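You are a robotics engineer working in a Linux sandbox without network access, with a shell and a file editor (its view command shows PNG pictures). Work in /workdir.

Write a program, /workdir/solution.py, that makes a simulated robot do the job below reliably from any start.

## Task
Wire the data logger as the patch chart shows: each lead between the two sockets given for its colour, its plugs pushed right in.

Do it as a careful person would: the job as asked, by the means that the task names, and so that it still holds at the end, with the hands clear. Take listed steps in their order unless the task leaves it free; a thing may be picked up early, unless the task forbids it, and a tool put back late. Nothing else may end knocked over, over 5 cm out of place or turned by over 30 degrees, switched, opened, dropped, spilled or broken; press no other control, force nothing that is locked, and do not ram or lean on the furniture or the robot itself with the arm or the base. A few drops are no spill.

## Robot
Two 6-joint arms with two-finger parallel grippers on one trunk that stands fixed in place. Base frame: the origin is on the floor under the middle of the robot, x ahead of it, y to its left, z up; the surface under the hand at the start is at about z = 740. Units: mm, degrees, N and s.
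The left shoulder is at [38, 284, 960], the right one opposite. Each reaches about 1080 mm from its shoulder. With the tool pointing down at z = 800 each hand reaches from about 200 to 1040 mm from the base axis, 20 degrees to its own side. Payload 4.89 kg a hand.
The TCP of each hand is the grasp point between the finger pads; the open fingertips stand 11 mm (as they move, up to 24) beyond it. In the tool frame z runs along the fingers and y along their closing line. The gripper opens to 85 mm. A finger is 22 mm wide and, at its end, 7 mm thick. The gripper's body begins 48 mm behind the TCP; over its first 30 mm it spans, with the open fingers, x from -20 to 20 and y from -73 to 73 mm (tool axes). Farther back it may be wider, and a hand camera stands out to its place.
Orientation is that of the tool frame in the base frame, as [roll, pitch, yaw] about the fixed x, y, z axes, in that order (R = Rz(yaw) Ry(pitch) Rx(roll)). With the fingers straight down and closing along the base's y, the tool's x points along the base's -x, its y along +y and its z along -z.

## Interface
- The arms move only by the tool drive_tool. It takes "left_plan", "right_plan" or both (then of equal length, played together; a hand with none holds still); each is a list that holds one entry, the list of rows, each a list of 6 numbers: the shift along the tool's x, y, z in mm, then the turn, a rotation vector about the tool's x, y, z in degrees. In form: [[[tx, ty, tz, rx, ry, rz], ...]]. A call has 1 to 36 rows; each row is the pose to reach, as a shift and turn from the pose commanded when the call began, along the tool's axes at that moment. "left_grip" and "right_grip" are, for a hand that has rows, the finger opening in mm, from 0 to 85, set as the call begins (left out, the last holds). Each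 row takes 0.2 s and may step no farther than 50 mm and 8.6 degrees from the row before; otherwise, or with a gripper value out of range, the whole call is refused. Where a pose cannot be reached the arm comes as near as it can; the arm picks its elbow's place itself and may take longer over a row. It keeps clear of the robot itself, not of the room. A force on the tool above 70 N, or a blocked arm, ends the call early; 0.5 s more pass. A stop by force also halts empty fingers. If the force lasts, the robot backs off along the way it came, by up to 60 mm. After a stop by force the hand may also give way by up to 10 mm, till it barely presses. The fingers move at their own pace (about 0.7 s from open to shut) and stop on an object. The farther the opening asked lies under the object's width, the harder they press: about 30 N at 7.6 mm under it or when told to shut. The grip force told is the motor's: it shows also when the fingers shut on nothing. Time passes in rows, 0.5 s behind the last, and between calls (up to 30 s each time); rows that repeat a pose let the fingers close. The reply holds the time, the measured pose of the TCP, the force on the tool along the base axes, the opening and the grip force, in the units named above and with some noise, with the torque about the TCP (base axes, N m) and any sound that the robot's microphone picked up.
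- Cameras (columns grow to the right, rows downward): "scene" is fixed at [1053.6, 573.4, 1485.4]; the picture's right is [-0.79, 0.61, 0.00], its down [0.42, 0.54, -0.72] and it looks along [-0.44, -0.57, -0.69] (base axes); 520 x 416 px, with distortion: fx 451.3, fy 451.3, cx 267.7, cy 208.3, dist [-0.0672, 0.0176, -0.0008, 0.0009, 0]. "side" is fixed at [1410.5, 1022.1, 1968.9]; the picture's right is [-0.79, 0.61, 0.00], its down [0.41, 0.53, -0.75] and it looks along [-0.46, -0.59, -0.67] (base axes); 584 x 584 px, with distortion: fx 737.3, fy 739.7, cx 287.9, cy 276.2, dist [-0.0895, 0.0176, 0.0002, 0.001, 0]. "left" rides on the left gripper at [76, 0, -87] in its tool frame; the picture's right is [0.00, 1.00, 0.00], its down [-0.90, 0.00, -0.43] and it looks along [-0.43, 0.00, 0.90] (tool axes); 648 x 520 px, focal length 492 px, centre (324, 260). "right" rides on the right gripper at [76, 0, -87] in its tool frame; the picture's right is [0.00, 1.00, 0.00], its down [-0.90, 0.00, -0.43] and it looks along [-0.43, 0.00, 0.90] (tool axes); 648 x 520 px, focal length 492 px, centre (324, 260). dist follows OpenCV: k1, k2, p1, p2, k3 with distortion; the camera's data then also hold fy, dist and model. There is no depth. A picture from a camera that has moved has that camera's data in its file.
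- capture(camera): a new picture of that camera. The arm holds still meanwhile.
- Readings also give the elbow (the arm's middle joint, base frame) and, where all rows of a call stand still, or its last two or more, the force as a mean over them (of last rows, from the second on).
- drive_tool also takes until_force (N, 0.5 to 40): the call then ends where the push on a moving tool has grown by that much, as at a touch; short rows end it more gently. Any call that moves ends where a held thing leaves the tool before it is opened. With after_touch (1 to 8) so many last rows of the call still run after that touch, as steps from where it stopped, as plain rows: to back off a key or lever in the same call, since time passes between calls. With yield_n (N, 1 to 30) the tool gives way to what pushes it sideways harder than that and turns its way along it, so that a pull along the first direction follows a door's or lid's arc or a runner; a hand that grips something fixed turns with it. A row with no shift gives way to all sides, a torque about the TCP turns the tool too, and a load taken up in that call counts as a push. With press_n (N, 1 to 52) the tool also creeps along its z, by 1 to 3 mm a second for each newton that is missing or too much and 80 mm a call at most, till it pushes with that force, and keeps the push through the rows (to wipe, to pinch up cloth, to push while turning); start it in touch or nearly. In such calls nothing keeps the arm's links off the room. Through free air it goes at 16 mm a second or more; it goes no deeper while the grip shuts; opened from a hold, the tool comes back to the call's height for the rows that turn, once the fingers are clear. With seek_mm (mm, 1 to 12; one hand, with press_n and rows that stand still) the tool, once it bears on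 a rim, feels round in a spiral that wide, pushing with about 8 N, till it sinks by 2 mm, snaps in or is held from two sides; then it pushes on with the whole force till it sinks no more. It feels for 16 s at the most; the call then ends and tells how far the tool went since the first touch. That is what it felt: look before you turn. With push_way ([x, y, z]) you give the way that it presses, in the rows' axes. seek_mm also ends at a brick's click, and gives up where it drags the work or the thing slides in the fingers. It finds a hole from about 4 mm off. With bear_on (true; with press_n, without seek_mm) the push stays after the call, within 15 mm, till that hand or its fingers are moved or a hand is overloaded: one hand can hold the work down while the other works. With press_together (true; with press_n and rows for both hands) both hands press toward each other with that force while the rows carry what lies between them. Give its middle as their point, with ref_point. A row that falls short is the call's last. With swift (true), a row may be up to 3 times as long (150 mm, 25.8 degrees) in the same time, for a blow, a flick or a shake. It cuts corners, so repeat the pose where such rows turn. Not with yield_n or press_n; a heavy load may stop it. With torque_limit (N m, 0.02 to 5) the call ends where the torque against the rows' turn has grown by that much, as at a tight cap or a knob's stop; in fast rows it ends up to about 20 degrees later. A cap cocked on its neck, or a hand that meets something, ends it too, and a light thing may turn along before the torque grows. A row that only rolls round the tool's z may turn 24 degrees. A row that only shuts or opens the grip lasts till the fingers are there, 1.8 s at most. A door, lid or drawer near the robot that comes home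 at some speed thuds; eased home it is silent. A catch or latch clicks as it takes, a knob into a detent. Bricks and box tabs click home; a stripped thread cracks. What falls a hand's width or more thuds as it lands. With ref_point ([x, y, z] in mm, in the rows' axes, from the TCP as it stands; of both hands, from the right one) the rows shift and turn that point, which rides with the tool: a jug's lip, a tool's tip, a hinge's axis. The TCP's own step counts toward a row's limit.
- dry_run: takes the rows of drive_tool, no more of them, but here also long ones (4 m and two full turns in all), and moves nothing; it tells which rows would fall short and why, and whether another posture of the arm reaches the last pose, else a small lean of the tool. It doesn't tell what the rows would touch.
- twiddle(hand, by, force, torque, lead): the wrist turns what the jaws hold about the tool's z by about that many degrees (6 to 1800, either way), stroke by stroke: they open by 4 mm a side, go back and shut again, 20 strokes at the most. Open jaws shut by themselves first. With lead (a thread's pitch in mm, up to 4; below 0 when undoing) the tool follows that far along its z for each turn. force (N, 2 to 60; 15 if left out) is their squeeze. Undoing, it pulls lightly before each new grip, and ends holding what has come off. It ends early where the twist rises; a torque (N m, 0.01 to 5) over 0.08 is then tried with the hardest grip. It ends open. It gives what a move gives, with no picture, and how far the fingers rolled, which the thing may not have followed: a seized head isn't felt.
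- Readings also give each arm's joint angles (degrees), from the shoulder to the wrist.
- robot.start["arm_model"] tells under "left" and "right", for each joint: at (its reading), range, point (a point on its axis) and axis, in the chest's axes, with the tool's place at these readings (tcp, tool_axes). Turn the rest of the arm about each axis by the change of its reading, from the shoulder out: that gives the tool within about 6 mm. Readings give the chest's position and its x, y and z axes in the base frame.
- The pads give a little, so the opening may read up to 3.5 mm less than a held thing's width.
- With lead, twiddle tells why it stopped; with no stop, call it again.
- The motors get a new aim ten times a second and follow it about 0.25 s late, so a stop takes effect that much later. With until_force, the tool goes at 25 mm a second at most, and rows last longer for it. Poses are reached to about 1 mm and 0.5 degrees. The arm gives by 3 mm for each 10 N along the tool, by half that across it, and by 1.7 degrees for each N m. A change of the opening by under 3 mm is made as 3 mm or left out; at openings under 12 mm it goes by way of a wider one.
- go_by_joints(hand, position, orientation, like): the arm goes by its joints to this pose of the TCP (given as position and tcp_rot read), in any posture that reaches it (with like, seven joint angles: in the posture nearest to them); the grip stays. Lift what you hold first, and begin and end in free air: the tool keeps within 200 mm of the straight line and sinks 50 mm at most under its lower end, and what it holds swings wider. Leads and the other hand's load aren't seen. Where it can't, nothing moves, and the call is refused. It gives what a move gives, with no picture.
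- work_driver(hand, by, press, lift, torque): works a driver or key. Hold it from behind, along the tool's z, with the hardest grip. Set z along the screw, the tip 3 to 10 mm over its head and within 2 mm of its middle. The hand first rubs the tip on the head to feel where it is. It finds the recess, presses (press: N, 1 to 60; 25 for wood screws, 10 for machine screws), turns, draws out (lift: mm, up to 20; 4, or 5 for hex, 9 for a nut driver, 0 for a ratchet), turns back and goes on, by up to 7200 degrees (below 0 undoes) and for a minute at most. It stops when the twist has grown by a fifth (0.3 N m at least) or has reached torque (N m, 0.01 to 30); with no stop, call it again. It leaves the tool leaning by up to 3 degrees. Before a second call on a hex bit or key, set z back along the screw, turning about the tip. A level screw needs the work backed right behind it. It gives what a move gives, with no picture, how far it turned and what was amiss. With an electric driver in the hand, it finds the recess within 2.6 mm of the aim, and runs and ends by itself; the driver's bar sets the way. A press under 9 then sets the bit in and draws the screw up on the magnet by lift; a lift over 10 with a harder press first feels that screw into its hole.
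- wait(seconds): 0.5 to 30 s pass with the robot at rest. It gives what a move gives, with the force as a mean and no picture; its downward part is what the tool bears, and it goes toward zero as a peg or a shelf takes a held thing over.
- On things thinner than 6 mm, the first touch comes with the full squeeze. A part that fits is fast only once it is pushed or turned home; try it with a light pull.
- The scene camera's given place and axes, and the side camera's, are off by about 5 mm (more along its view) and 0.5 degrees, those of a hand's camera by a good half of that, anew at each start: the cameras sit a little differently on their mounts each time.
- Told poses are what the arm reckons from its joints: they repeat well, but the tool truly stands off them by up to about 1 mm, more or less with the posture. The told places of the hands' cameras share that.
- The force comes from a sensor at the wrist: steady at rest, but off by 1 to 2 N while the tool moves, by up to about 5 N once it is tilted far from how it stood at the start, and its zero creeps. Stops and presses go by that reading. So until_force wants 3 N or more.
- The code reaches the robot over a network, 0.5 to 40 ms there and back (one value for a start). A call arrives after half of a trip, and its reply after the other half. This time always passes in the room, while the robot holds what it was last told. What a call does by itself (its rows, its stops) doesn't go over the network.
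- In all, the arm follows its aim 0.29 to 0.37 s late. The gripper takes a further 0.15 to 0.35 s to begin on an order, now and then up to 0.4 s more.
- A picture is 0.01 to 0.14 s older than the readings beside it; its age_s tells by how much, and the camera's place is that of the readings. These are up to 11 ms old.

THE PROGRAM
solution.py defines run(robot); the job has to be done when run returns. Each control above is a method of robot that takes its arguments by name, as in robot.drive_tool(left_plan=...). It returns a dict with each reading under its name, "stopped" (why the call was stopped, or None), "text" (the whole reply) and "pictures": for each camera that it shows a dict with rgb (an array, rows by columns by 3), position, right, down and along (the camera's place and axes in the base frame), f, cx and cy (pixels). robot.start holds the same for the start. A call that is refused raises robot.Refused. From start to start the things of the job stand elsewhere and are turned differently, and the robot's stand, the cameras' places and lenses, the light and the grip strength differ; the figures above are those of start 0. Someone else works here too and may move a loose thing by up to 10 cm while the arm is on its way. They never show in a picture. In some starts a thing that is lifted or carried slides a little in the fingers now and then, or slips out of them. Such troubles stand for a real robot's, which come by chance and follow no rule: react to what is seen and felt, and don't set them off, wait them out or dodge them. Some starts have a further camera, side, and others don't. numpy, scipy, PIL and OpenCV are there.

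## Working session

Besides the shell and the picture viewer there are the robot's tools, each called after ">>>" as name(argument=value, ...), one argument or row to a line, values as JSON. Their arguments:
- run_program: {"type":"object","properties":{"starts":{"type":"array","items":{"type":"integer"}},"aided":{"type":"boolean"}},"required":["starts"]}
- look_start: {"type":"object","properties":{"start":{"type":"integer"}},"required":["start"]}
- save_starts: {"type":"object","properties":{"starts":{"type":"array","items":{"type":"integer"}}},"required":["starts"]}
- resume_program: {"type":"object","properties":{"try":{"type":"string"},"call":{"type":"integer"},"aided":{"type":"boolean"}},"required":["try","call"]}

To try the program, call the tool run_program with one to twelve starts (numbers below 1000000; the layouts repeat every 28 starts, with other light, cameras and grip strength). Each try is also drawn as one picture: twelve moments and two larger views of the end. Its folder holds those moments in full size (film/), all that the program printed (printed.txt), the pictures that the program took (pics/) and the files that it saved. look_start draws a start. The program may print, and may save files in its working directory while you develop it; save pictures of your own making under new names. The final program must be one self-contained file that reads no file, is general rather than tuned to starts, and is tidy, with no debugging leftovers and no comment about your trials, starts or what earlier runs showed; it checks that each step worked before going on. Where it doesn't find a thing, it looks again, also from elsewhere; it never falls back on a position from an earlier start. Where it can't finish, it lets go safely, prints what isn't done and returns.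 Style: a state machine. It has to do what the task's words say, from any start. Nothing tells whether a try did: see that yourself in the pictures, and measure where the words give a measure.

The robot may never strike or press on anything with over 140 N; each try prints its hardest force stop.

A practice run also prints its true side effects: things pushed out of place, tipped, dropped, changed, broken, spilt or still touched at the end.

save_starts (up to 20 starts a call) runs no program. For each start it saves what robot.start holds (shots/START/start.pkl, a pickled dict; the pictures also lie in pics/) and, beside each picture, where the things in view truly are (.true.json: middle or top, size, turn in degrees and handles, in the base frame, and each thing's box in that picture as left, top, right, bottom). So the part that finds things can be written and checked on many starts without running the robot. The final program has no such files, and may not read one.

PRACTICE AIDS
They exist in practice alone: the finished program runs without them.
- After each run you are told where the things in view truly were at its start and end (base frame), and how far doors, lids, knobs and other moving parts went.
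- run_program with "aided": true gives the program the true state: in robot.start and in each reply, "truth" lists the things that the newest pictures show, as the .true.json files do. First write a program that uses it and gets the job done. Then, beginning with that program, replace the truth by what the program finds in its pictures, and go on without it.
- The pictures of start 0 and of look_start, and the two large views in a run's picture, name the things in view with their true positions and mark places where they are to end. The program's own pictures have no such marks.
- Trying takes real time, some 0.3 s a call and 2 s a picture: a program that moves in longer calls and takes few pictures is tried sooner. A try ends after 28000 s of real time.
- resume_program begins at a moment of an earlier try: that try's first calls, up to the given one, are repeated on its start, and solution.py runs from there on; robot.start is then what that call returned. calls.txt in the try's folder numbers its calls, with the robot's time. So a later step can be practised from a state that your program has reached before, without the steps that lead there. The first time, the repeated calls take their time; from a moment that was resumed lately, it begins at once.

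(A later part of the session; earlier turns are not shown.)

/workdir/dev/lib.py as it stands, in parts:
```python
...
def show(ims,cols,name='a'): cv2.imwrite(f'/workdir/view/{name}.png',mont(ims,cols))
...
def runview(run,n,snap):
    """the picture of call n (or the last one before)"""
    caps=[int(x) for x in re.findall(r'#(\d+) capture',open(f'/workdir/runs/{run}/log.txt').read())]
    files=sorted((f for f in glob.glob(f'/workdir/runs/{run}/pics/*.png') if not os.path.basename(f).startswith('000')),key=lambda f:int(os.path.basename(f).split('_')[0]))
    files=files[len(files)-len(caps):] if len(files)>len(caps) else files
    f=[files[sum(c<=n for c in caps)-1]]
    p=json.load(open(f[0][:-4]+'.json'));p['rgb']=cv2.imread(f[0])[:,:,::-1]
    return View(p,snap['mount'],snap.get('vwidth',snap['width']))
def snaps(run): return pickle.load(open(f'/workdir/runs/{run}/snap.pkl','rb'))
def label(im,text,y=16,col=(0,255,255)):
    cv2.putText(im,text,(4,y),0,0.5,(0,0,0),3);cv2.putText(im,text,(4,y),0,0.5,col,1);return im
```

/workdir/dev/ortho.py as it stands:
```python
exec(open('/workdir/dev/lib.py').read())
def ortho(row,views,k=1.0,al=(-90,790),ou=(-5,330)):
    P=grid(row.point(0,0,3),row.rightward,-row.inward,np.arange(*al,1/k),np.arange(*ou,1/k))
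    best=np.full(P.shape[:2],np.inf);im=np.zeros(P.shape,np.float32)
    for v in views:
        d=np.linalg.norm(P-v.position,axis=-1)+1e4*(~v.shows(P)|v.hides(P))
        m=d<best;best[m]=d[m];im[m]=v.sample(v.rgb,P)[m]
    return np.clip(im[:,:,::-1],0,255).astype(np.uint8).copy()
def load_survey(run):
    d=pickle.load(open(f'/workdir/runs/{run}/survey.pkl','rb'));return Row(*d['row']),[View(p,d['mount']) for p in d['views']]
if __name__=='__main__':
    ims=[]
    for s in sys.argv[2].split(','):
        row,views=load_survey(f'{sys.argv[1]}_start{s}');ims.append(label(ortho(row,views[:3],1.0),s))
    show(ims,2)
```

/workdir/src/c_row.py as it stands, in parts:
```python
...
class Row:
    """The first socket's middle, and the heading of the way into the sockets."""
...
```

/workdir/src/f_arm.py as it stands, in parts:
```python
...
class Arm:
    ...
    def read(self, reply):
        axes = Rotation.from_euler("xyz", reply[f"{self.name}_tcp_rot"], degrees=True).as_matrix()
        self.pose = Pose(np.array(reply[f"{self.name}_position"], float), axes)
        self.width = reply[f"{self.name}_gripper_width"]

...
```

>>> run_program(
  starts=[0,1,4,6,7,11,14,15,16,18,19,20],
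  aided=true,
)

```text
start 0: the program ran to its end; ended at 2084 s after 915 calls; force stops 5, the hardest at 103 N; side effects: none; picture: runs/016_start0/film.png
truly, at the start (base frame, mm): green lead middle [940.0, 157.0, 743.0]; green plug middle [974.0, 39.0, 747.0], turned -178.0 degrees; green plug middle [922.0, 39.0, 747.0], turned -176.0 degrees; yellow lead middle [877.0, 190.0, 742.0]; yellow plug middle [879.0, 77.0, 747.0], turned 165.0 degrees; yellow plug middle [828.0, 72.0, 747.0], turned 170.0 degrees; blue lead middle [771.0, 100.0, 743.0]; blue plug middle [767.0, -21.0, 747.0], turned 165.0 degrees; blue plug middle [716.0, -8.0, 747.0], turned 165.0 degrees; red lead middle [667.0, 112.0, 743.0]; red plug middle [665.0, -9.0, 747.0], turned 166.0 degrees; red plug middle [614.0, 3.0, 747.0], turned 166.0 degrees; purple lead middle [548.0, 83.0, 743.0]; purple plug middle [572.0, -36.0, 747.0], turned 179.0 degrees; purple plug middle [520.0, -35.0, 747.0], turned 179.0 degrees; orange lead middle [496.0, 181.0, 743.0]
truly, at the end (base frame, mm): green lead middle [768.0, -5.0, 760.0]; green plug middle [650.0, -83.0, 772.0], turned 1.0 degrees; green plug middle [894.0, -83.0, 772.0], turned 180.0 degrees; yellow lead middle [845.0, -24.0, 782.0]; yellow plug middle [936.0, -83.0, 772.0], turned 180.0 degrees; yellow plug middle [776.0, -83.0, 772.0], turned 0.0 degrees; blue lead middle [772.0, 28.0, 756.0]; blue plug middle [852.0, -83.0, 772.0], turned -180.0 degrees; blue plug middle [692.0, -83.0, 772.0], turned 180.0 degrees; red lead middle [859.0, 13.0, 756.0]; red plug middle [978.0, -83.0, 772.0], turned -180.0 degrees; red plug middle [734.0, -83.0, 772.0], turned 180.0 degrees; purple lead middle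 [486.0, 34.0, 757.0]; purple plug middle [524.0, -83.0, 772.0], turned 180.0 degrees; purple plug middle [447.0, -83.0, 772.0], turned -180.0 degrees; orange lead middle [508.0, 23.0, 756.0]
seated 14 picks 32 sim 2083.8 real 3090

start 1: the program ran to its end; ended at 1972 s after 869 calls; force stops 0; side effects: none; picture: runs/016_start1/film.png
truly, at the start (base frame, mm): green lead middle [900.0, 208.0, 741.0]; green plug middle [966.0, 106.0, 747.0], turned -160.0 degrees; green plug middle [917.0, 88.0, 747.0], turned -160.0 degrees; yellow lead middle [869.0, 118.0, 743.0]; yellow plug middle [912.0, 2.0, 747.0], turned 178.0 degrees; yellow plug middle [860.0, 4.0, 747.0], turned 178.0 degrees; blue lead middle [696.0, 115.0, 744.0]; blue plug middle [779.0, 27.0, 747.0], turned -154.0 degrees; blue plug middle [734.0, 0.0, 747.0], turned -149.0 degrees; red lead middle [670.0, 120.0, 746.0]; red plug middle [683.0, -1.0, 747.0], turned 173.0 degrees; red plug middle [631.0, 6.0, 747.0], turned 174.0 degrees; purple lead middle [589.0, 140.0, 743.0]; purple plug middle [573.0, 20.0, 747.0], turned 160.0 degrees; purple plug middle [524.0, 38.0, 747.0], turned 160.0 degrees; orange lead middle [428.0, 159.0, 743.0]
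truly, at the end (base frame, mm): green lead middle [772.0, 13.0, 756.0]; green plug middle [894.0, -83.0, 772.0], turned -180.0 degrees; green plug middle [650.0, -83.0, 772.0], turned 180.0 degrees; yellow lead middle [864.0, 19.0, 759.0]; yellow plug middle [936.0, -83.0, 772.0], turned 180.0 degrees; yellow plug middle [776.0, -83.0, 772.0], turned 180.0 degrees; blue lead middle [765.0, 27.0, 758.0]; blue plug middle [852.0, -83.0, 772.0], turned 180.0 degrees; blue plug middle [692.0, -83.0, 772.0], turned 162.0 degrees; red lead middle [857.0, 13.0, 755.0]; red plug middle [978.0, -83.0, 772.0], turned -180.0 degrees; red plug middle [734.0, -83.0, 772.0], turned 180.0 degrees; purple lead middle [488.0, 33.0, 756.0]; purple plug middle [524.0, -83.0, 772.0], turned 180.0 degrees; purple plug middle [447.0, -83.0, 772.0], turned -180.0 degrees; orange lead middle [505.0, 22.0, 756.0]
seated 14 picks 33 sim 1971.9 real 2623

start 4: the program ran to its end; ended at 1629 s after 755 calls; force stops 0; side effects: none; picture: runs/016_start4/film.png
truly, at the start (base frame, mm): green lead middle [1011.0, 26.0, 743.0]; green plug middle [1023.0, -94.0, 747.0], turned 173.0 degrees; green plug middle [971.0, -88.0, 747.0], turned 173.0 degrees; yellow lead middle [906.0, -2.0, 743.0]; yellow plug middle [926.0, -121.0, 747.0], turned 177.0 degrees; yellow plug middle [874.0, -119.0, 747.0], turned 177.0 degrees; blue lead middle [720.0, -3.0, 746.0]; blue plug middle [813.0, -55.0, 747.0], turned -145.0 degrees; blue plug middle [773.0, -130.0, 747.0], turned -155.0 degrees; red lead middle [711.0, -16.0, 744.0]; red plug middle [717.0, -144.0, 747.0], turned 178.0 degrees; red plug middle [671.0, -122.0, 747.0], turned 175.0 degrees; purple lead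 middle [592.0, 46.0, 743.0]; purple plug middle [630.0, -69.0, 747.0], turned -174.0 degrees; purple plug middle [578.0, -74.0, 747.0], turned -174.0 degrees; orange lead middle [518.0, 1.0, 743.0]
truly, at the end (base frame, mm): green lead middle [822.0, -88.0, 757.0]; green plug middle [944.0, -183.0, 772.0], turned -180.0 degrees; green plug middle [700.0, -183.0, 772.0], turned 180.0 degrees; yellow lead middle [917.0, -105.0, 757.0]; yellow plug middle [986.0, -183.0, 772.0], turned -180.0 degrees; yellow plug middle [826.0, -183.0, 772.0], turned 180.0 degrees; blue lead middle [821.0, -72.0, 758.0]; blue plug middle [902.0, -183.0, 772.0], turned -180.0 degrees; blue plug middle [742.0, -183.0, 772.0], turned 1.0 degrees; red lead middle [907.0, -87.0, 755.0]; red plug middle [1028.0, -183.0, 772.0], turned -180.0 degrees; red plug middle [784.0, -183.0, 772.0], turned 180.0 degrees; purple lead middle [533.0, -66.0, 757.0]; purple plug middle [574.0, -183.0, 772.0], turned -180.0 degrees; purple plug middle [497.0, -183.0, 772.0], turned 180.0 degrees; orange lead middle [551.0, -69.0, 755.0]
Not done: the orange plug in socket 9 from the left isn't right in.
seated 14 picks 28 sim 1629.0 real 2176

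start 6: the program ran to its end; ended at 1506 s after 628 calls; force stops 0; side effects: none; picture: runs/016_start6/film.png
truly, at the start (base frame, mm): green lead middle [1040.0, 184.0, 743.0]; green plug middle [1015.0, 66.0, 747.0], turned 156.0 degrees; green plug middle [967.0, 87.0, 747.0], turned 156.0 degrees; yellow lead middle [904.0, 176.0, 743.0]; yellow plug middle [890.0, 56.0, 747.0], turned 161.0 degrees; yellow plug middle [841.0, 73.0, 747.0], turned 161.0 degrees; blue lead middle [738.0, 136.0, 743.0]; blue plug middle [768.0, 19.0, 747.0], turned -178.0 degrees; blue plug middle [716.0, 17.0, 747.0], turned -178.0 degrees; red lead middle [616.0, 148.0, 743.0]; red plug middle [668.0, 37.0, 747.0], turned -167.0 degrees; red plug middle [618.0, 28.0, 747.0], turned -170.0 degrees; purple lead middle [573.0, 150.0, 746.0]; purple plug middle [573.0, 26.0, 747.0], turned 172.0 degrees; purple plug middle [523.0, 43.0, 747.0], turned 166.0 degrees; orange lead middle [504.0, 134.0, 744.0]
truly, at the end (base frame, mm): green lead middle [774.0, 64.0, 758.0]; green plug middle [894.0, -33.0, 772.0], turned -180.0 degrees; green plug middle [650.0, -33.0, 772.0], turned 180.0 degrees; yellow lead middle [855.0, 78.0, 755.0]; yellow plug middle [936.0, -33.0, 772.0], turned -180.0 degrees; yellow plug middle [776.0, -33.0, 772.0], turned 180.0 degrees; blue lead middle [770.0, 78.0, 758.0]; blue plug middle [852.0, -33.0, 772.0], turned 180.0 degrees; blue plug middle [692.0, -33.0, 772.0], turned 180.0 degrees; red lead middle [856.0, 63.0, 755.0]; red plug middle [978.0, -33.0, 772.0], turned -180.0 degrees; red plug middle [734.0, -33.0, 772.0], turned 180.0 degrees; purple lead middle [493.0, 82.0, 759.0]; purple plug middle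 [447.0, -33.0, 772.0], turned 0.0 degrees; purple plug middle [524.0, -33.0, 772.0], turned 0.0 degrees; orange lead middle [509.0, 70.0, 757.0]
seated 14 picks 23 sim 1506.2 real 2164

start 7: the program crashed; ended at 1448 s after 628 calls; force stops 0; side effects: none; picture: runs/016_start7/film.png
truly, at the start (base frame, mm): green lead middle [976.0, 18.0, 743.0]; green plug middle [1025.0, -92.0, 747.0], turned -166.0 degrees; green plug middle [974.0, -104.0, 747.0], turned -167.0 degrees; yellow lead middle [921.0, 18.0, 745.0]; yellow plug middle [924.0, -105.0, 747.0], turned 171.0 degrees; yellow plug middle [876.0, -92.0, 747.0], turned 171.0 degrees; blue lead middle [862.0, 44.0, 744.0]; blue plug middle [810.0, -65.0, 747.0], turned 141.0 degrees; blue plug middle [768.0, -33.0, 747.0], turned 141.0 degrees; red lead middle [701.0, -15.0, 743.0]; red plug middle [739.0, -130.0, 747.0], turned -174.0 degrees; red plug middle [687.0, -135.0, 747.0], turned -174.0 degrees; purple lead middle [565.0, -3.0, 743.0]; purple plug middle [607.0, -116.0, 747.0], turned -172.0 degrees; purple plug middle [556.0, -123.0, 747.0], turned -172.0 degrees; orange lead middle [482.0, -9.0, 743.0]
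truly, at the end (base frame, mm): green lead middle [822.0, -86.0, 761.0]; green plug middle [700.0, -183.0, 772.0], turned 0.0 degrees; green plug middle [944.0, -183.0, 772.0], turned 0.0 degrees; yellow lead middle [905.0, -72.0, 756.0]; yellow plug middle [986.0, -182.0, 772.0], turned -179.0 degrees; yellow plug middle [826.0, -183.0, 772.0], turned 180.0 degrees; blue lead middle [738.0, -21.0, 759.0]; blue plug middle [831.0, 27.0, 747.0], turned -155.0 degrees; blue plug middle [742.0, -183.0, 772.0], turned 0.0 degrees; red lead middle [908.0, -87.0, 756.0]; red plug middle [1028.0, -182.0, 772.0], turned -179.0 degrees; red plug middle [784.0, -183.0, 772.0], turned 180.0 degrees; purple lead middle [565.0, -3.0, 743.0]; purple plug middle [607.0, -116.0, 747.0], turned -172.0 degrees; purple plug middle [556.0, -123.0, 747.0], turned -172.0 degrees; orange lead middle [482.0, -9.0, 743.0]
Traceback (most recent call last):
  File "solution.py", line 1845, in run
    state = state()
  File "solution.py", line 1625, in put_down
    self.note_plugs(self.look_at(self.plug.at(-BODY), 260, 0, 5))
                    ~~~~~~~~~~~~^^^^^^^^^^^^^^^^^^^^^^^^^^^^^^^^
  File "solution.py", line 1309, in look_at
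    self.travel(pose, 85)
    ~~~~~~~~~~~^^^^^^^^^^
  File "solution.py", line 1299, in travel
    return self.arm.move(*stations, grip=opening)
           ~~~~~~~~~~~~~^^^^^^^^^^^^^^^^^^^^^^^^^
  File "solution.py", line 1824, in _checked_move
    ok = _move(self, *st, **k)
  File "solution.py", line 839, in move
    if not self.drive(part + part[-1:], **options):
           ~~~~~~~~~~^^^^^^^^^^^^^^^^^^^^^^^^^^^^^
  File "solution.py", line 812, in drive
    reply = self.robot.drive_tool(**options)
  File "solution.py", line 1813, in g
    o = f(**k); _G["n"] += 1
Refused: row 13 steps farther than a row can; nothing moved

start 11: the program ran to its end; ended at 1793 s after 771 calls; force stops 0; side effects: none; picture: runs/016_start11/film.png
truly, at the start (base frame, mm): green lead middle [909.0, 118.0, 743.0]; green plug middle [991.0, 29.0, 747.0], turned -150.0 degrees; green plug middle [946.0, 2.0, 747.0], turned -150.0 degrees; yellow lead middle [824.0, 152.0, 744.0]; yellow plug middle [883.0, 33.0, 747.0], turned -163.0 degrees; yellow plug middle [830.0, 46.0, 747.0], turned -156.0 degrees; blue lead middle [761.0, 141.0, 744.0]; blue plug middle [790.0, 25.0, 747.0], turned -176.0 degrees; blue plug middle [739.0, 22.0, 747.0], turned -178.0 degrees; red lead middle [617.0, 113.0, 744.0]; red plug middle [684.0, 11.0, 747.0], turned -158.0 degrees; red plug middle [634.0, -7.0, 747.0], turned -161.0 degrees; purple lead middle [551.0, 99.0, 744.0]; purple plug middle [578.0, -14.0, 747.0], turned -177.0 degrees; purple plug middle [526.0, -24.0, 747.0], turned -180.0 degrees; orange lead middle [413.0, 110.0, 743.0]
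truly, at the end (base frame, mm): green lead middle [771.0, 12.0, 760.0]; green plug middle [894.0, -83.0, 772.0], turned -180.0 degrees; green plug middle [650.0, -83.0, 772.0], turned 180.0 degrees; yellow lead middle [854.0, 28.0, 757.0]; yellow plug middle [936.0, -83.0, 772.0], turned -180.0 degrees; yellow plug middle [776.0, -83.0, 772.0], turned 180.0 degrees; blue lead middle [792.0, 16.0, 761.0]; blue plug middle [852.0, -83.0, 772.0], turned -180.0 degrees; blue plug middle [692.0, -83.0, 772.0], turned 180.0 degrees; red lead middle [857.0, 12.0, 756.0]; red plug middle [978.0, -83.0, 772.0], turned -180.0 degrees; red plug middle [734.0, -83.0, 772.0], turned 180.0 degrees; purple lead middle [490.0, 33.0, 756.0]; purple plug middle [524.0, -83.0, 772.0], turned 180.0 degrees; purple plug middle [447.0, -83.0, 772.0], turned -180.0 degrees; orange lead middle [506.0, 22.0, 756.0]
seated 14 picks 31 sim 1793.3 real 2459

start 14: the program ran to its end; ended at 1279 s after 594 calls; force stops 0; side effects: none; picture: runs/016_start14/film.png
truly, at the start (base frame, mm): green lead middle [982.0, 139.0, 743.0]; green plug middle [996.0, 19.0, 747.0], turned 174.0 degrees; green plug middle [944.0, 24.0, 747.0], turned 174.0 degrees; yellow lead middle [857.0, 171.0, 743.0]; yellow plug middle [867.0, 50.0, 747.0], turned 173.0 degrees; yellow plug middle [816.0, 57.0, 747.0], turned 173.0 degrees; blue lead middle [788.0, 204.0, 743.0]; blue plug middle [769.0, 85.0, 747.0], turned 158.0 degrees; blue plug middle [721.0, 104.0, 747.0], turned 158.0 degrees; red lead middle [730.0, 138.0, 744.0]; red plug middle [715.0, 18.0, 747.0], turned 161.0 degrees; red plug middle [666.0, 35.0, 747.0], turned 161.0 degrees; purple lead middle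 [599.0, 185.0, 743.0]; purple plug middle [580.0, 65.0, 747.0], turned 158.0 degrees; purple plug middle [531.0, 85.0, 747.0], turned 158.0 degrees; orange lead middle [423.0, 167.0, 743.0]
truly, at the end (base frame, mm): green lead middle [772.0, 63.0, 758.0]; green plug middle [894.0, -33.0, 772.0], turned -180.0 degrees; green plug middle [650.0, -33.0, 772.0], turned 180.0 degrees; yellow lead middle [860.0, 77.0, 755.0]; yellow plug middle [936.0, -33.0, 772.0], turned -180.0 degrees; yellow plug middle [776.0, -33.0, 772.0], turned 180.0 degrees; blue lead middle [772.0, 78.0, 757.0]; blue plug middle [852.0, -33.0, 772.0], turned 180.0 degrees; blue plug middle [692.0, -33.0, 772.0], turned 180.0 degrees; red lead middle [856.0, 63.0, 755.0]; red plug middle [978.0, -33.0, 772.0], turned -180.0 degrees; red plug middle [734.0, -33.0, 772.0], turned 180.0 degrees; purple lead middle [484.0, 84.0, 757.0]; purple plug middle [524.0, -33.0, 772.0], turned 180.0 degrees; purple plug middle [447.0, -33.0, 772.0], turned 180.0 degrees; orange lead middle [506.0, 72.0, 757.0]
seated 14 picks 24 sim 1279.0 real 1778

start 15: the program ran to its end; ended at 1377 s after 679 calls; force stops 0; side effects: lg green lead a on the floor; lg green lead b on the floor; picture: runs/016_start15/film.png
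truly, at the start (base frame, mm): green lead middle [913.0, 145.0, 743.0]; green plug middle [998.0, 59.0, 747.0], turned -148.0 degrees; green plug middle [954.0, 31.0, 747.0], turned -147.0 degrees; yellow lead middle [908.0, 155.0, 746.0]; yellow plug middle [890.0, 39.0, 747.0], turned 157.0 degrees; yellow plug middle [839.0, 52.0, 747.0], turned 156.0 degrees; blue lead middle [747.0, 112.0, 743.0]; blue plug middle [776.0, -5.0, 747.0], turned -179.0 degrees; blue plug middle [724.0, -6.0, 747.0], turned -179.0 degrees; red lead middle [633.0, 139.0, 743.0]; red plug middle [666.0, 19.0, 747.0], turned -173.0 degrees; red plug middle [617.0, 22.0, 747.0], turned -178.0 degrees; purple lead middle [552.0, 129.0, 743.0]; purple plug middle [572.0, 7.0, 747.0], turned 179.0 degrees; purple plug middle [522.0, 16.0, 747.0], turned 177.0 degrees; orange lead middle [437.0, 161.0, 743.0]
truly, at the end (base frame, mm): green lead middle [774.0, 188.0, 3.0]; green plug middle [877.0, 204.0, 7.0], turned -103.0 degrees; green plug middle [904.0, 186.0, 7.0], turned -80.0 degrees; yellow lead middle [864.0, 27.0, 755.0]; yellow plug middle [936.0, -83.0, 772.0], turned -180.0 degrees; yellow plug middle [776.0, -83.0, 772.0], turned -180.0 degrees; blue lead middle [772.0, 28.0, 756.0]; blue plug middle [852.0, -83.0, 772.0], turned 180.0 degrees; blue plug middle [692.0, -83.0, 772.0], turned 180.0 degrees; red lead middle [857.0, 13.0, 755.0]; red plug middle [978.0, -83.0, 772.0], turned -180.0 degrees; red plug middle [734.0, -83.0, 772.0], turned 180.0 degrees; purple lead middle [484.0, 34.0, 757.0]; purple plug middle [524.0, -83.0, 772.0], turned -180.0 degrees; purple plug middle [447.0, -83.0, 772.0], turned -180.0 degrees; orange lead middle [506.0, 22.0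, 757.0]
Not done: socket 3 from the left lacks its green plug.
Not done: socket 8 from the left lacks its green plug.
seated 12 picks 23 sim 1376.8 real 1861

start 16: the program ran to its end; ended at 1674 s after 822 calls; force stops 0; side effects: lg purple lead a on the floor; lg purple lead b on the floor; picture: runs/016_start16/film.png
truly, at the start (base frame, mm): green lead middle [997.0, 139.0, 743.0]; green plug middle [1032.0, 23.0, 747.0], turned -176.0 degrees; green plug middle [980.0, 19.0, 747.0], turned -176.0 degrees; yellow lead middle [865.0, 148.0, 743.0]; yellow plug middle [878.0, 28.0, 747.0], turned 174.0 degrees; yellow plug middle [826.0, 33.0, 747.0], turned 174.0 degrees; blue lead middle [733.0, 140.0, 743.0]; blue plug middle [766.0, 24.0, 747.0], turned -177.0 degrees; blue plug middle [714.0, 21.0, 747.0], turned -177.0 degrees; red lead middle [649.0, 155.0, 743.0]; red plug middle [670.0, 36.0, 747.0], turned 177.0 degrees; red plug middle [618.0, 38.0, 747.0], turned 177.0 degrees; purple lead middle [490.0, 150.0, 744.0]; purple plug middle [558.0, 50.0, 747.0], turned -157.0 degrees; purple plug middle [510.0, 30.0, 747.0], turned -158.0 degrees; orange lead middle [439.0, 163.0, 744.0]
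truly, at the end (base frame, mm): green lead middle [772.0, 64.0, 761.0]; green plug middle [894.0, -33.0, 772.0], turned -180.0 degrees; green plug middle [650.0, -33.0, 772.0], turned 180.0 degrees; yellow lead middle [778.0, 166.0, 744.0]; yellow plug middle [795.0, 292.0, 634.0], turned -35.0 degrees; yellow plug middle [776.0, -33.0, 772.0], turned 180.0 degrees; blue lead middle [770.0, 79.0, 762.0]; blue plug middle [852.0, -33.0, 772.0], turned 180.0 degrees; blue plug middle [692.0, -33.0, 772.0], turned -180.0 degrees; red lead middle [857.0, 63.0, 756.0]; red plug middle [978.0, -33.0, 772.0], turned -180.0 degrees; red plug middle [734.0, -33.0, 772.0], turned 180.0 degrees; purple lead middle [423.0, 85.0, 4.0]; purple plug middle [547.0, 134.0, 9.0], turned 115.0 degrees; purple plug middle [471.0, 192.0, 7.0], turned 135.0 degrees; orange lead middle [505.0, 72.0, 757.0]
Not done: socket 2 from the left lacks its yellow plug.
Not done: socket 11 from the left lacks its purple plug.
Not done: socket 12 from the left lacks its purple plug.
seated 11 picks 23 sim 1674.3 real 2246

start 18: the program ran to its end; ended at 1221 s after 605 calls; force stops 0; side effects: none; picture: runs/016_start18/film.png
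truly, at the start (base frame, mm): green lead middle [1022.0, 129.0, 743.0]; green plug middle [1002.0, 10.0, 747.0], turned 158.0 degrees; green plug middle [953.0, 30.0, 747.0], turned 158.0 degrees; yellow lead middle [875.0, 181.0, 742.0]; yellow plug middle [873.0, 60.0, 747.0], turned 167.0 degrees; yellow plug middle [823.0, 71.0, 747.0], turned 167.0 degrees; blue lead middle [731.0, 138.0, 743.0]; blue plug middle [762.0, 21.0, 747.0], turned -178.0 degrees; blue plug middle [710.0, 19.0, 747.0], turned -178.0 degrees; red lead middle [645.0, 114.0, 743.0]; red plug middle [673.0, -4.0, 747.0], turned -179.0 degrees; red plug middle [621.0, -5.0, 747.0], turned -179.0 degrees; purple lead middle [551.0, 96.0, 743.0]; purple plug middle [577.0, -22.0, 747.0], turned -180.0 degrees; purple plug middle [525.0, -22.0, 747.0], turned 180.0 degrees; orange lead middle [452.0, 97.0, 743.0]
truly, at the end (base frame, mm): green lead middle [772.0, 13.0, 758.0]; green plug middle [894.0, -83.0, 772.0], turned -180.0 degrees; green plug middle [650.0, -83.0, 772.0], turned 180.0 degrees; yellow lead middle [858.0, 28.0, 755.0]; yellow plug middle [936.0, -83.0, 772.0], turned -180.0 degrees; yellow plug middle [776.0, -83.0, 772.0], turned 180.0 degrees; blue lead middle [772.0, 28.0, 757.0]; blue plug middle [852.0, -83.0, 772.0], turned 180.0 degrees; blue plug middle [692.0, -83.0, 772.0], turned 180.0 degrees; red lead middle [858.0, 13.0, 755.0]; red plug middle [978.0, -83.0, 772.0], turned -180.0 degrees; red plug middle [734.0, -83.0, 772.0], turned 180.0 degrees; purple lead middle [485.0, 34.0, 757.0]; purple plug middle [524.0, -83.0, 772.0], turned -180.0 degrees; purple plug middle [447.0, -83.0, 772.0], turned -180.0 degrees; orange lead middle [506.0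, 22.0, 757.0]
seated 14 picks 25 sim 1221.2 real 1745

start 19: the program ran to its end; ended at 1310 s after 610 calls; force stops 0; side effects: none; picture: runs/016_start19/film.png
truly, at the start (base frame, mm): green lead middle [1022.0, 243.0, 743.0]; green plug middle [1017.0, 122.0, 747.0], turned 165.0 degrees; green plug middle [967.0, 136.0, 747.0], turned 165.0 degrees; yellow lead middle [836.0, 217.0, 744.0]; yellow plug middle [906.0, 112.0, 747.0], turned -158.0 degrees; yellow plug middle [854.0, 103.0, 747.0], turned -156.0 degrees; blue lead middle [767.0, 226.0, 744.0]; blue plug middle [782.0, 112.0, 747.0], turned 174.0 degrees; blue plug middle [731.0, 105.0, 747.0], turned 173.0 degrees; red lead middle [668.0, 199.0, 743.0]; red plug middle [690.0, 80.0, 747.0], turned 178.0 degrees; red plug middle [638.0, 82.0, 747.0], turned 178.0 degrees; purple lead middle [526.0, 194.0, 743.0]; purple plug middle [570.0, 82.0, 747.0], turned -171.0 degrees; purple plug middle [518.0, 73.0, 747.0], turned -171.0 degrees; orange lead middle [447.0, 201.0, 743.0]
truly, at the end (base frame, mm): green lead middle [772.0, 113.0, 757.0]; green plug middle [894.0, 17.0, 772.0], turned -180.0 degrees; green plug middle [650.0, 17.0, 772.0], turned 180.0 degrees; yellow lead middle [854.0, 128.0, 756.0]; yellow plug middle [936.0, 17.0, 772.0], turned 180.0 degrees; yellow plug middle [776.0, 17.0, 772.0], turned 180.0 degrees; blue lead middle [777.0, 123.0, 769.0]; blue plug middle [852.0, 17.0, 772.0], turned 175.0 degrees; blue plug middle [692.0, 17.0, 772.0], turned 0.0 degrees; red lead middle [857.0, 113.0, 755.0]; red plug middle [978.0, 17.0, 772.0], turned -180.0 degrees; red plug middle [734.0, 17.0, 772.0], turned 180.0 degrees; purple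 lead middle [484.0, 134.0, 757.0]; purple plug middle [524.0, 17.0, 772.0], turned 180.0 degrees; purple plug middle [447.0, 17.0, 772.0], turned 180.0 degrees; orange lead middle [507.0, 122.0, 757.0]
seated 14 picks 25 sim 1309.5 real 1850

start 20: the program ran to its end; ended at 2174 s after 985 calls; force stops 0; side effects: none; picture: runs/016_start20/film.png
truly, at the start (base frame, mm): green lead middle [935.0, 105.0, 741.0]; green plug middle [966.0, -12.0, 747.0], turned -178.0 degrees; green plug middle [914.0, -14.0, 747.0], turned -177.0 degrees; yellow lead middle [927.0, -14.0, 743.0]; yellow plug middle [952.0, -132.0, 747.0], turned 180.0 degrees; yellow plug middle [900.0, -132.0, 747.0], turned 180.0 degrees; blue lead middle [779.0, 40.0, 743.0]; blue plug middle [819.0, -72.0, 747.0], turned -170.0 degrees; blue plug middle [768.0, -82.0, 747.0], turned -175.0 degrees; red lead middle [702.0, -2.0, 743.0]; red plug middle [731.0, -120.0, 747.0], turned -172.0 degrees; red plug middle [678.0, -122.0, 747.0], turned 179.0 degrees; purple lead middle [598.0, 24.0, 743.0]; purple plug middle [619.0, -95.0, 747.0], turned 178.0 degrees; purple plug middle [567.0, -93.0, 747.0], turned 178.0 degrees; orange lead middle [462.0, -6.0, 743.0]
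truly, at the end (base frame, mm): green lead middle [740.0, 10.0, 752.0]; green plug middle [757.0, 109.0, 650.0], turned 62.0 degrees; green plug middle [700.0, -183.0, 772.0], turned 0.0 degrees; yellow lead middle [917.0, -142.0, 754.0]; yellow plug middle [986.0, -183.0, 772.0], turned -179.0 degrees; yellow plug middle [826.0, -183.0, 772.0], turned 180.0 degrees; blue lead middle [812.0, -75.0, 764.0]; blue plug middle [742.0, -183.0, 772.0], turned 0.0 degrees; blue plug middle [902.0, -183.0, 772.0], turned -180.0 degrees; red lead middle [904.0, -88.0, 756.0]; red plug middle [1028.0, -183.0, 772.0], turned -180.0 degrees; red plug middle [784.0, -183.0, 772.0], turned 180.0 degrees; purple lead middle [533.0, -66.0, 757.0]; purple plug middle [574.0, -183.0, 772.0], turned 180.0 degrees; purple plug middle [497.0, -183.0, 772.0], turned -180.0 degrees; orange lead middle [557.0, -77.0, 758.0]
Not done: socket 3 from the left lacks its green plug.
seated 13 picks 35 sim 2173.6 real 2867
```

```bash
cd /workdir && for s in 15 16 20; do echo "== $s"; cut -c1-170 runs/016_start$s/trace.txt | uniq | head -48; done
```

```text
== 15
find read surv 
#19 6~ blue(254,77,1): stud rest l(-21,30,0,0,1.3)>(254,212,0) appr grip 14.0 lift shif put_ 
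#38 3~ blue(201,78,1): stud rest l(-21,30,0,0,1.3)>(198,212,0) appr grip 14.0 lift shif put_ 
#57 4~ yellow(141,135,-24): stud rest l(-21,30,0,0,1.3)>(137,212,0) appr grip 14.0 lift shif put_ 
#76 1~ yellow(90,122,-21): stud rest l(-12,30,15,0,1.3)>(54,217,35) appr grip 14.0 lift shif put_ 
#95 7~ green(21,115,33): stud rest l(-21,30,0,0,1.3)>(-12,235,35) appr grip 14.0 lift shif put_ 
#114 0 red(312,102,7): stud l(-21,30,0,0,1.3) appr grip 14.0 lift carr aim ente push chec -0.2 
#135 5 red(361,105,2): stud 
#137 5 red(265,122,-74): stud sear 
#141 5 red(265,121,-74): stud l(-21,30,0,0,1.3) appr grip 14.0 lift carr aim ente push chec -0.1 surv 
#168 1 yellow(60,226,15): stud l(-21,30,0,0,1.3) appr grip 14.0 lift draw land yellow(104,205,0) carr aim ente push chec -0.0 surv 
#209 4 yellow(124,191,-112): stud sear 
#213 4 yellow(124,192,-111): stud rest l(23,8,0,0,1.3)>(96,230,0) appr grip 6.4 lift shif put_ sear sear 
#256 4 yellow(99,224,-50): stud l(-21,15,15,0,5.0) appr grip 14.0 lift carr aim ente push chec 0.0 surv sear sear sear 
#319 6 blue(274,193,-4): stud l(-21,30,0,0,1.3) appr grip 14.0 lift carr aim ente push chec -0.1 
#341 3 blue(198,204,-6): stud l(-21,30,0,0,1.3) appr grip 14.0 lift carr aim ente push chec -0.0 surv 
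#368 12~ orange(563,125,2): stud rest l(16,8,0,0,1.3)>(564,212,0) appr grip 6.4 lift shif put_ 
#387 8~ orange(512,130,-8): stud rest l(16,8,0,0,1.3)>(507,212,0) appr grip 6.4 lift shif put_ 
#406 11~ purple(456,98,-2): stud rest l(-21,30,0,0,1.3)>(455,212,0) appr grip 14.0 lift shif put_ 
#425 10~ purple(407,133,-20): stud rest l(-21,30,0,0,1.3)>(397,212,0) appr grip 14.0 lift shif put_ 
#444 9 grey(639,59,-2): stud l(-21,30,0,0,1.3) appr grip 14.0 lift carr aim ente push chec -0.1 
#467 13 grey(693,59,0): stud l(-21,30,0,0,1.3) appr grip 14.0 lift carr aim ente push chec -0.5 surv 
#492 12 orange(583,200,-12): stud l(-21,30,0,0,5.0) appr grip 14.0 lift carr aim ente push chec -0.4 
#513 8 orange(506,212,3): stud rest l(23,8,-20,0,1.3)>(488,101,15) appr grip 6.4 lift shif put_ sear 
#534 8 orange(476,98,36): stud l(-21,30,0,0,1.3) appr grip 14.0 lift carr aim ente push chec 0.0 surv 
#560 11 purple(457,228,-6): stud l(-21,30,0,0,1.3) appr grip 14.0 lift carr aim ente push chec 0.0 
#583 10 purple(397,212,1): stud 
#585 10 purple(342,157,72): stud l(-21,30,-15,0,1.3) appr grip 14.0 lift carr aim ente push chec 0.0 surv sear sear sear sear sear insp fini
== 16
find read surv 
#19 6~ blue(264,54,3): stud rest l(-21,30,0,0,1.3)>(266,212,0) appr grip 14.1 lift shif put_ 
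#38 3~ blue(212,56,4): stud rest l(-21,30,0,0,1.3)>(208,212,0) appr grip 14.1 lift shif put_ 
#57 4~ yellow(152,66,-6): stud rest l(-12,30,0,0,1.3)>(149,212,0) appr grip 14.1 lift shif put_ 
#76 1~ yellow(101,61,-6): stud rest l(-21,30,0,0,1.3)>(94,212,0) appr grip 14.1 lift shif put_ 
#95 7~ green(-3,52,4): stud rest l(-21,40,15,0,1.3)>(-17,217,35) appr grip 14.4 lift shif put_ 
#114 0 red(308,69,-3): stud l(-21,30,0,0,1.3) appr grip 14.1 lift carr aim ente push chec 0.1 
#135 5 red(361,71,-3): stud 
#137 5 red(265,95,-70): stud l(-21,30,0,0,1.3) appr grip 14.1 lift carr aim ente push chec -0.0 surv 
#164 4 yellow(180,201,-15): stud l(-21,40,0,0,1.3) appr grip 14.1 lift carr aim ente push chec -0.2 
#188 1 yellow(93,211,-1): stud 
#190 3~ blue(215,180,-6): stud rest l(-21,30,0,0,5.0)>(235,231,-15) appr grip 14.1 lift shif put_ 
#209 1 yellow(37,160,66): stud sear 
#223 1 yellow(117,296,107): stud rest l(-12,30,-30,14,5.0)>(145,190,0) appr grip 0.0 let_ 
#235 1 yellow(116,296,106): stud sear sear 
#261 7 green(-6,195,14): stud l(-21,30,0,0,1.3) appr grip 14.1 lift carr aim ente push chec -0.1 
#285 2 green(-46,160,1): stud 
#287 2 green(55,168,89): stud l(-21,30,-30,0,1.3) appr grip 14.1 lift carr aim ente push chec -0.4 surv 
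#314 6 blue(284,211,-9): stud l(-21,30,0,0,1.3) appr grip 14.1 lift draw land blue(128,190,0) carr aim ente push chec -0.4 surv 
#352 3 blue(121,188,51): stud l(-21,30,0,0,1.3) appr grip 14.1 lift carr aim ente push chec -0.2 surv 
#379 12~ orange(573,79,-4): stud rest l(-21,30,0,0,1.3)>(571,212,0) appr grip 14.1 lift shif put_ 
#398 8~ orange(523,77,-3): stud rest l(-21,30,0,0,1.3)>(434,235,35) appr grip 14.1 lift shif put_ 
#417 11~ purple(466,64,22): stud rest l(-21,30,0,0,1.3)>(498,212,0) appr grip 14.1 lift shif put_ 
#436 11~ purple(534,171,-16): stud rest l(-21,30,0,0,1.3)>(526,212,0) appr grip 14.1 lift shif put_ 
#455 10~ purple(425,113,13): stud rest l(-21,30,0,0,1.3)>(464,213,15) appr grip 14.1 lift shif put_ sear sear sear sear 
#516 9 grey(663,27,-20): stud l(-21,30,0,0,1.3) appr grip 14.1 lift carr aim ente push chec -0.4 
#541 13 grey(714,44,-22): stud l(-21,30,0,0,1.3) appr grip 14.1 lift carr aim ente push chec -0.3 surv sear 
#580 12 orange(586,190,-19): stud sear 
#594 12 orange(586,190,-19): stud l(-21,30,0,0,1.3) appr grip 14.1 lift draw land orange(368,160,0) carr aim ente push chec 0.1 surv 
#634 8 orange(378,160,66): stud l(-21,30,-15,0,1.3) appr grip 14.1 lift carr aim ente push chec 0.3 surv sear sear sear sear sear sear sear sear sear sear sear sear sear 
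== 20
find read surv sear 
#27 6~ blue(259,101,6): stud rest l(-21,30,0,0,1.3)>(270,231,15) appr grip 14.0 lift shif put_ 
#46 3~ blue(208,111,10): stud rest l(-21,30,0,0,1.3)>(379,231,-15) appr grip 14.0 lift shif put_ 
#65 4~ yellow(124,110,-6): stud sear sear 
#75 4~ yellow(128,51,-0): stud rest l(-21,30,15,0,1.3)>(184,212,0) appr grip 14.0 lift shif put_ 
#94 1~ yellow(76,51,-0): stud rest l(-21,40,30,0,1.3)>(149,213,-15) appr grip 14.0 lift shif put_ 
#113 2~ green(63,172,-17): stud rest l(-21,30,15,14,1.3)>(38,235,35) appr grip 14.8 lift shif put_ 
#132 0 red(296,63,8): stud l(-21,22,-15,0,1.3) appr grip 14.0 lift carr aim ente push chec 1.8 rese push chec -0.0 
#173 5 red(350,61,-1): stud 
#177 5 red(255,93,-66): stud l(-21,30,30,0,1.3) appr grip 14.0 lift carr aim ente push chec -0.1 surv sear 
#206 4 yellow(191,225,-21): stud rest l(16,8,0,0,1.3)>(212,130,0) appr grip 6.5 lift shif put_ 
#225 4 yellow(212,130,-0): stud l(-21,22,0,0,1.3) appr grip 14.0 lift draw land yellow(264,100,0) carr aim ente push chec -0.0 surv 
#263 1 yellow(266,122,-64): stud l(-21,15,-15,0,1.3) appr grip 14.0 lift carr aim ente push chec 0.5 surv 
#296 2 green(46,226,89): stud l(-21,30,-30,0,1.3) appr grip 14.0 lift carr aim ente push chec -0.2 
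#319 7 green(66,181,96): stud 
#321 7 green(3,91,71): stud rest l(-160,20,0,0,0.2)>(96,235,35) appr grip 2.5 lift shif put_ 
#339 7 green(1,82,71): stud rest l(-25,50,-15,14,1.3)>(97,235,35) appr grip 14.0 let_ 
#351 7 green(1,81,58): stud rest l(-130,30,0,0,0.2)>(93,235,35) appr grip 2.8 lift shif put_ 
#370 7 green(14,66,62): stud rest l(-120,20,0,0,0.2)>(96,235,35) appr grip 2.5 lift shif put_ 
#389 7 green(23,62,65): stud rest l(-150,30,0,0,0.2)>(97,235,35) appr grip 3.2 lift shif put_ 
#407 7 green(141,202,12): stud sear 
#411 7 green(141,203,12): stud rest l(16,30,0,0,1.3)>(210,160,0) appr grip 6.5 lift shif put_ 
#430 7 green(212,159,-3): stud l(-21,30,0,0,1.3) appr grip 14.0 lift carr aim ente push chec -0.1 surv 
#456 3 blue(282,218,-2): stud l(-21,30,0,0,1.3) appr grip 14.0 lift carr aim ente push chec -0.2 
#481 6 blue(384,237,-37): stud l(-21,30,0,0,1.3) appr grip 14.0 lift carr aim ente push chec -0.2 surv 
#507 12~ orange(580,57,6): stud rest l(16,8,0,0,1.3)>(511,213,15) appr grip 6.5 lift shif put_ 
#526 12~ orange(528,62,6): stud 
#528 8~ orange(513,161,-18): stud sear sear 
#544 12~ orange(504,188,155): stud sear 
#554 8~ orange(513,161,-19): stud 
#556 11~ purple(460,90,-1): stud 
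#558 8~ orange(514,161,-18): stud 
#560 11~ purple(460,90,-0): stud 
#562 8~ orange(513,161,-18): stud rest l(23,8,0,0,1.3)>(567,212,0) appr grip 6.5 lift shif put_ 
#581 11~ purple(461,90,-2): stud rest l(-21,30,0,0,1.3)>(460,212,0) appr grip 14.0 lift shif put_ 
#600 10~ purple(409,88,-2): stud rest l(-21,30,0,0,1.3)>(399,212,0) appr grip 14.0 lift shif put_ 
#619 9 grey(625,147,11): stud l(-21,30,0,0,1.3) appr grip 14.0 lift carr aim ente push chec -0.4 
#640 13 grey(674,140,9): stud l(-21,30,0,0,1.3) appr grip 14.0 lift carr aim ente push chec -0.3 surv 
#665 12 orange(585,217,9): stud rest l(-21,30,0,14,5.0)>(614,160,0) appr grip 14.8 lift shif put_ 
#684 12 orange(613,161,5): stud l(-21,30,0,0,5.0) appr grip 14.0 let_ 
#694 12 orange(613,162,5): stud l(-21,22,0,0,5.0) appr grip 14.0 lift draw land orange(384,100,0) carr aim ente push chec -0.1 surv 
#730 11~ purple(506,182,-13): stud rest l(-50,8,0,0,0.2)>(482,235,35) appr grip 3.2 lift shif put_ 
#748 8 orange(418,220,79): stud l(-21,30,-30,0,5.0) appr grip 14.0 lift carr aim ente push chec -0.1 surv 
#774 11 purple(535,268,-39): stud l(-21,30,0,0,5.0) appr grip 14.5 lift draw land purple(440,190,0) carr aim ente push chec 0.4 surv 
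#812 10 purple(419,198,77): stud l(-21,30,-30,0,1.3) appr grip 14.0 lift carr aim ente push chec 0.0 insp rese push chec -0.0 insp surv sear 
#861 2 green(186,161,107): stud rest l(-21,15,-155,0,5.0)>(207,213,15) appr grip 14.0 lift shif put_ 
#879 2 green(214,165,109): stud rest l(-80,8,180,0,0.2)>(242,212,0) appr grip 2.5 lift shif put_ sear sear sear 
#936 2 green(278,272,-25): stud sear 
```

```bash
cd /workdir && cat > dev/sheet.py <<'EOF'
# python dev/sheet.py RUN a-b|n1,n2 [al0,al1] [scale] [states]: rectified pictures of the bench
exec(open('/workdir/dev/ortho.py').read().split("if __name__")[0])
run=sys.argv[1];S=snaps(run);caps=[int(x) for x in re.findall(r'#(\d+) capture',open(f'/workdir/runs/{run}/log.txt').read())]
al=tuple(map(float,sys.argv[3].split(','))) if len(sys.argv)>3 else (-90,400);k=float(sys.argv[4]) if len(sys.argv)>4 else 0.9
states=sys.argv[5].split(',') if len(sys.argv)>5 else ('survey','put_down','study','find_rest','search','land')
st=lambda n:next((s for s in S if s['n']>=n),S[-1])
if '-' in sys.argv[2]:
    a,b=map(int,sys.argv[2].split('-'));ns=[n for n in caps if a<=n<=b and st(n)['state'] in states]
else: ns=list(map(int,sys.argv[2].split(',')))
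ims=[]
for n in ns:
    s=st(n);v=runview(run,n,dict(s,vwidth=85 if s['state']!='land' else 14));im=ortho(Row(*s['row']),[v],k,al,(-5,380))
    if (im.max(axis=2)>0).mean()>0.25: ims.append(label(im,f"#{n} {s['state']}"))
show(ims[:20],max(1,int(1850/ims[0].shape[1])));print(len(ims))
EOF
python dev/sheet.py 016_start15 14-215 -110,300 0.9 survey,put_down,land,study
```

```text
27
```

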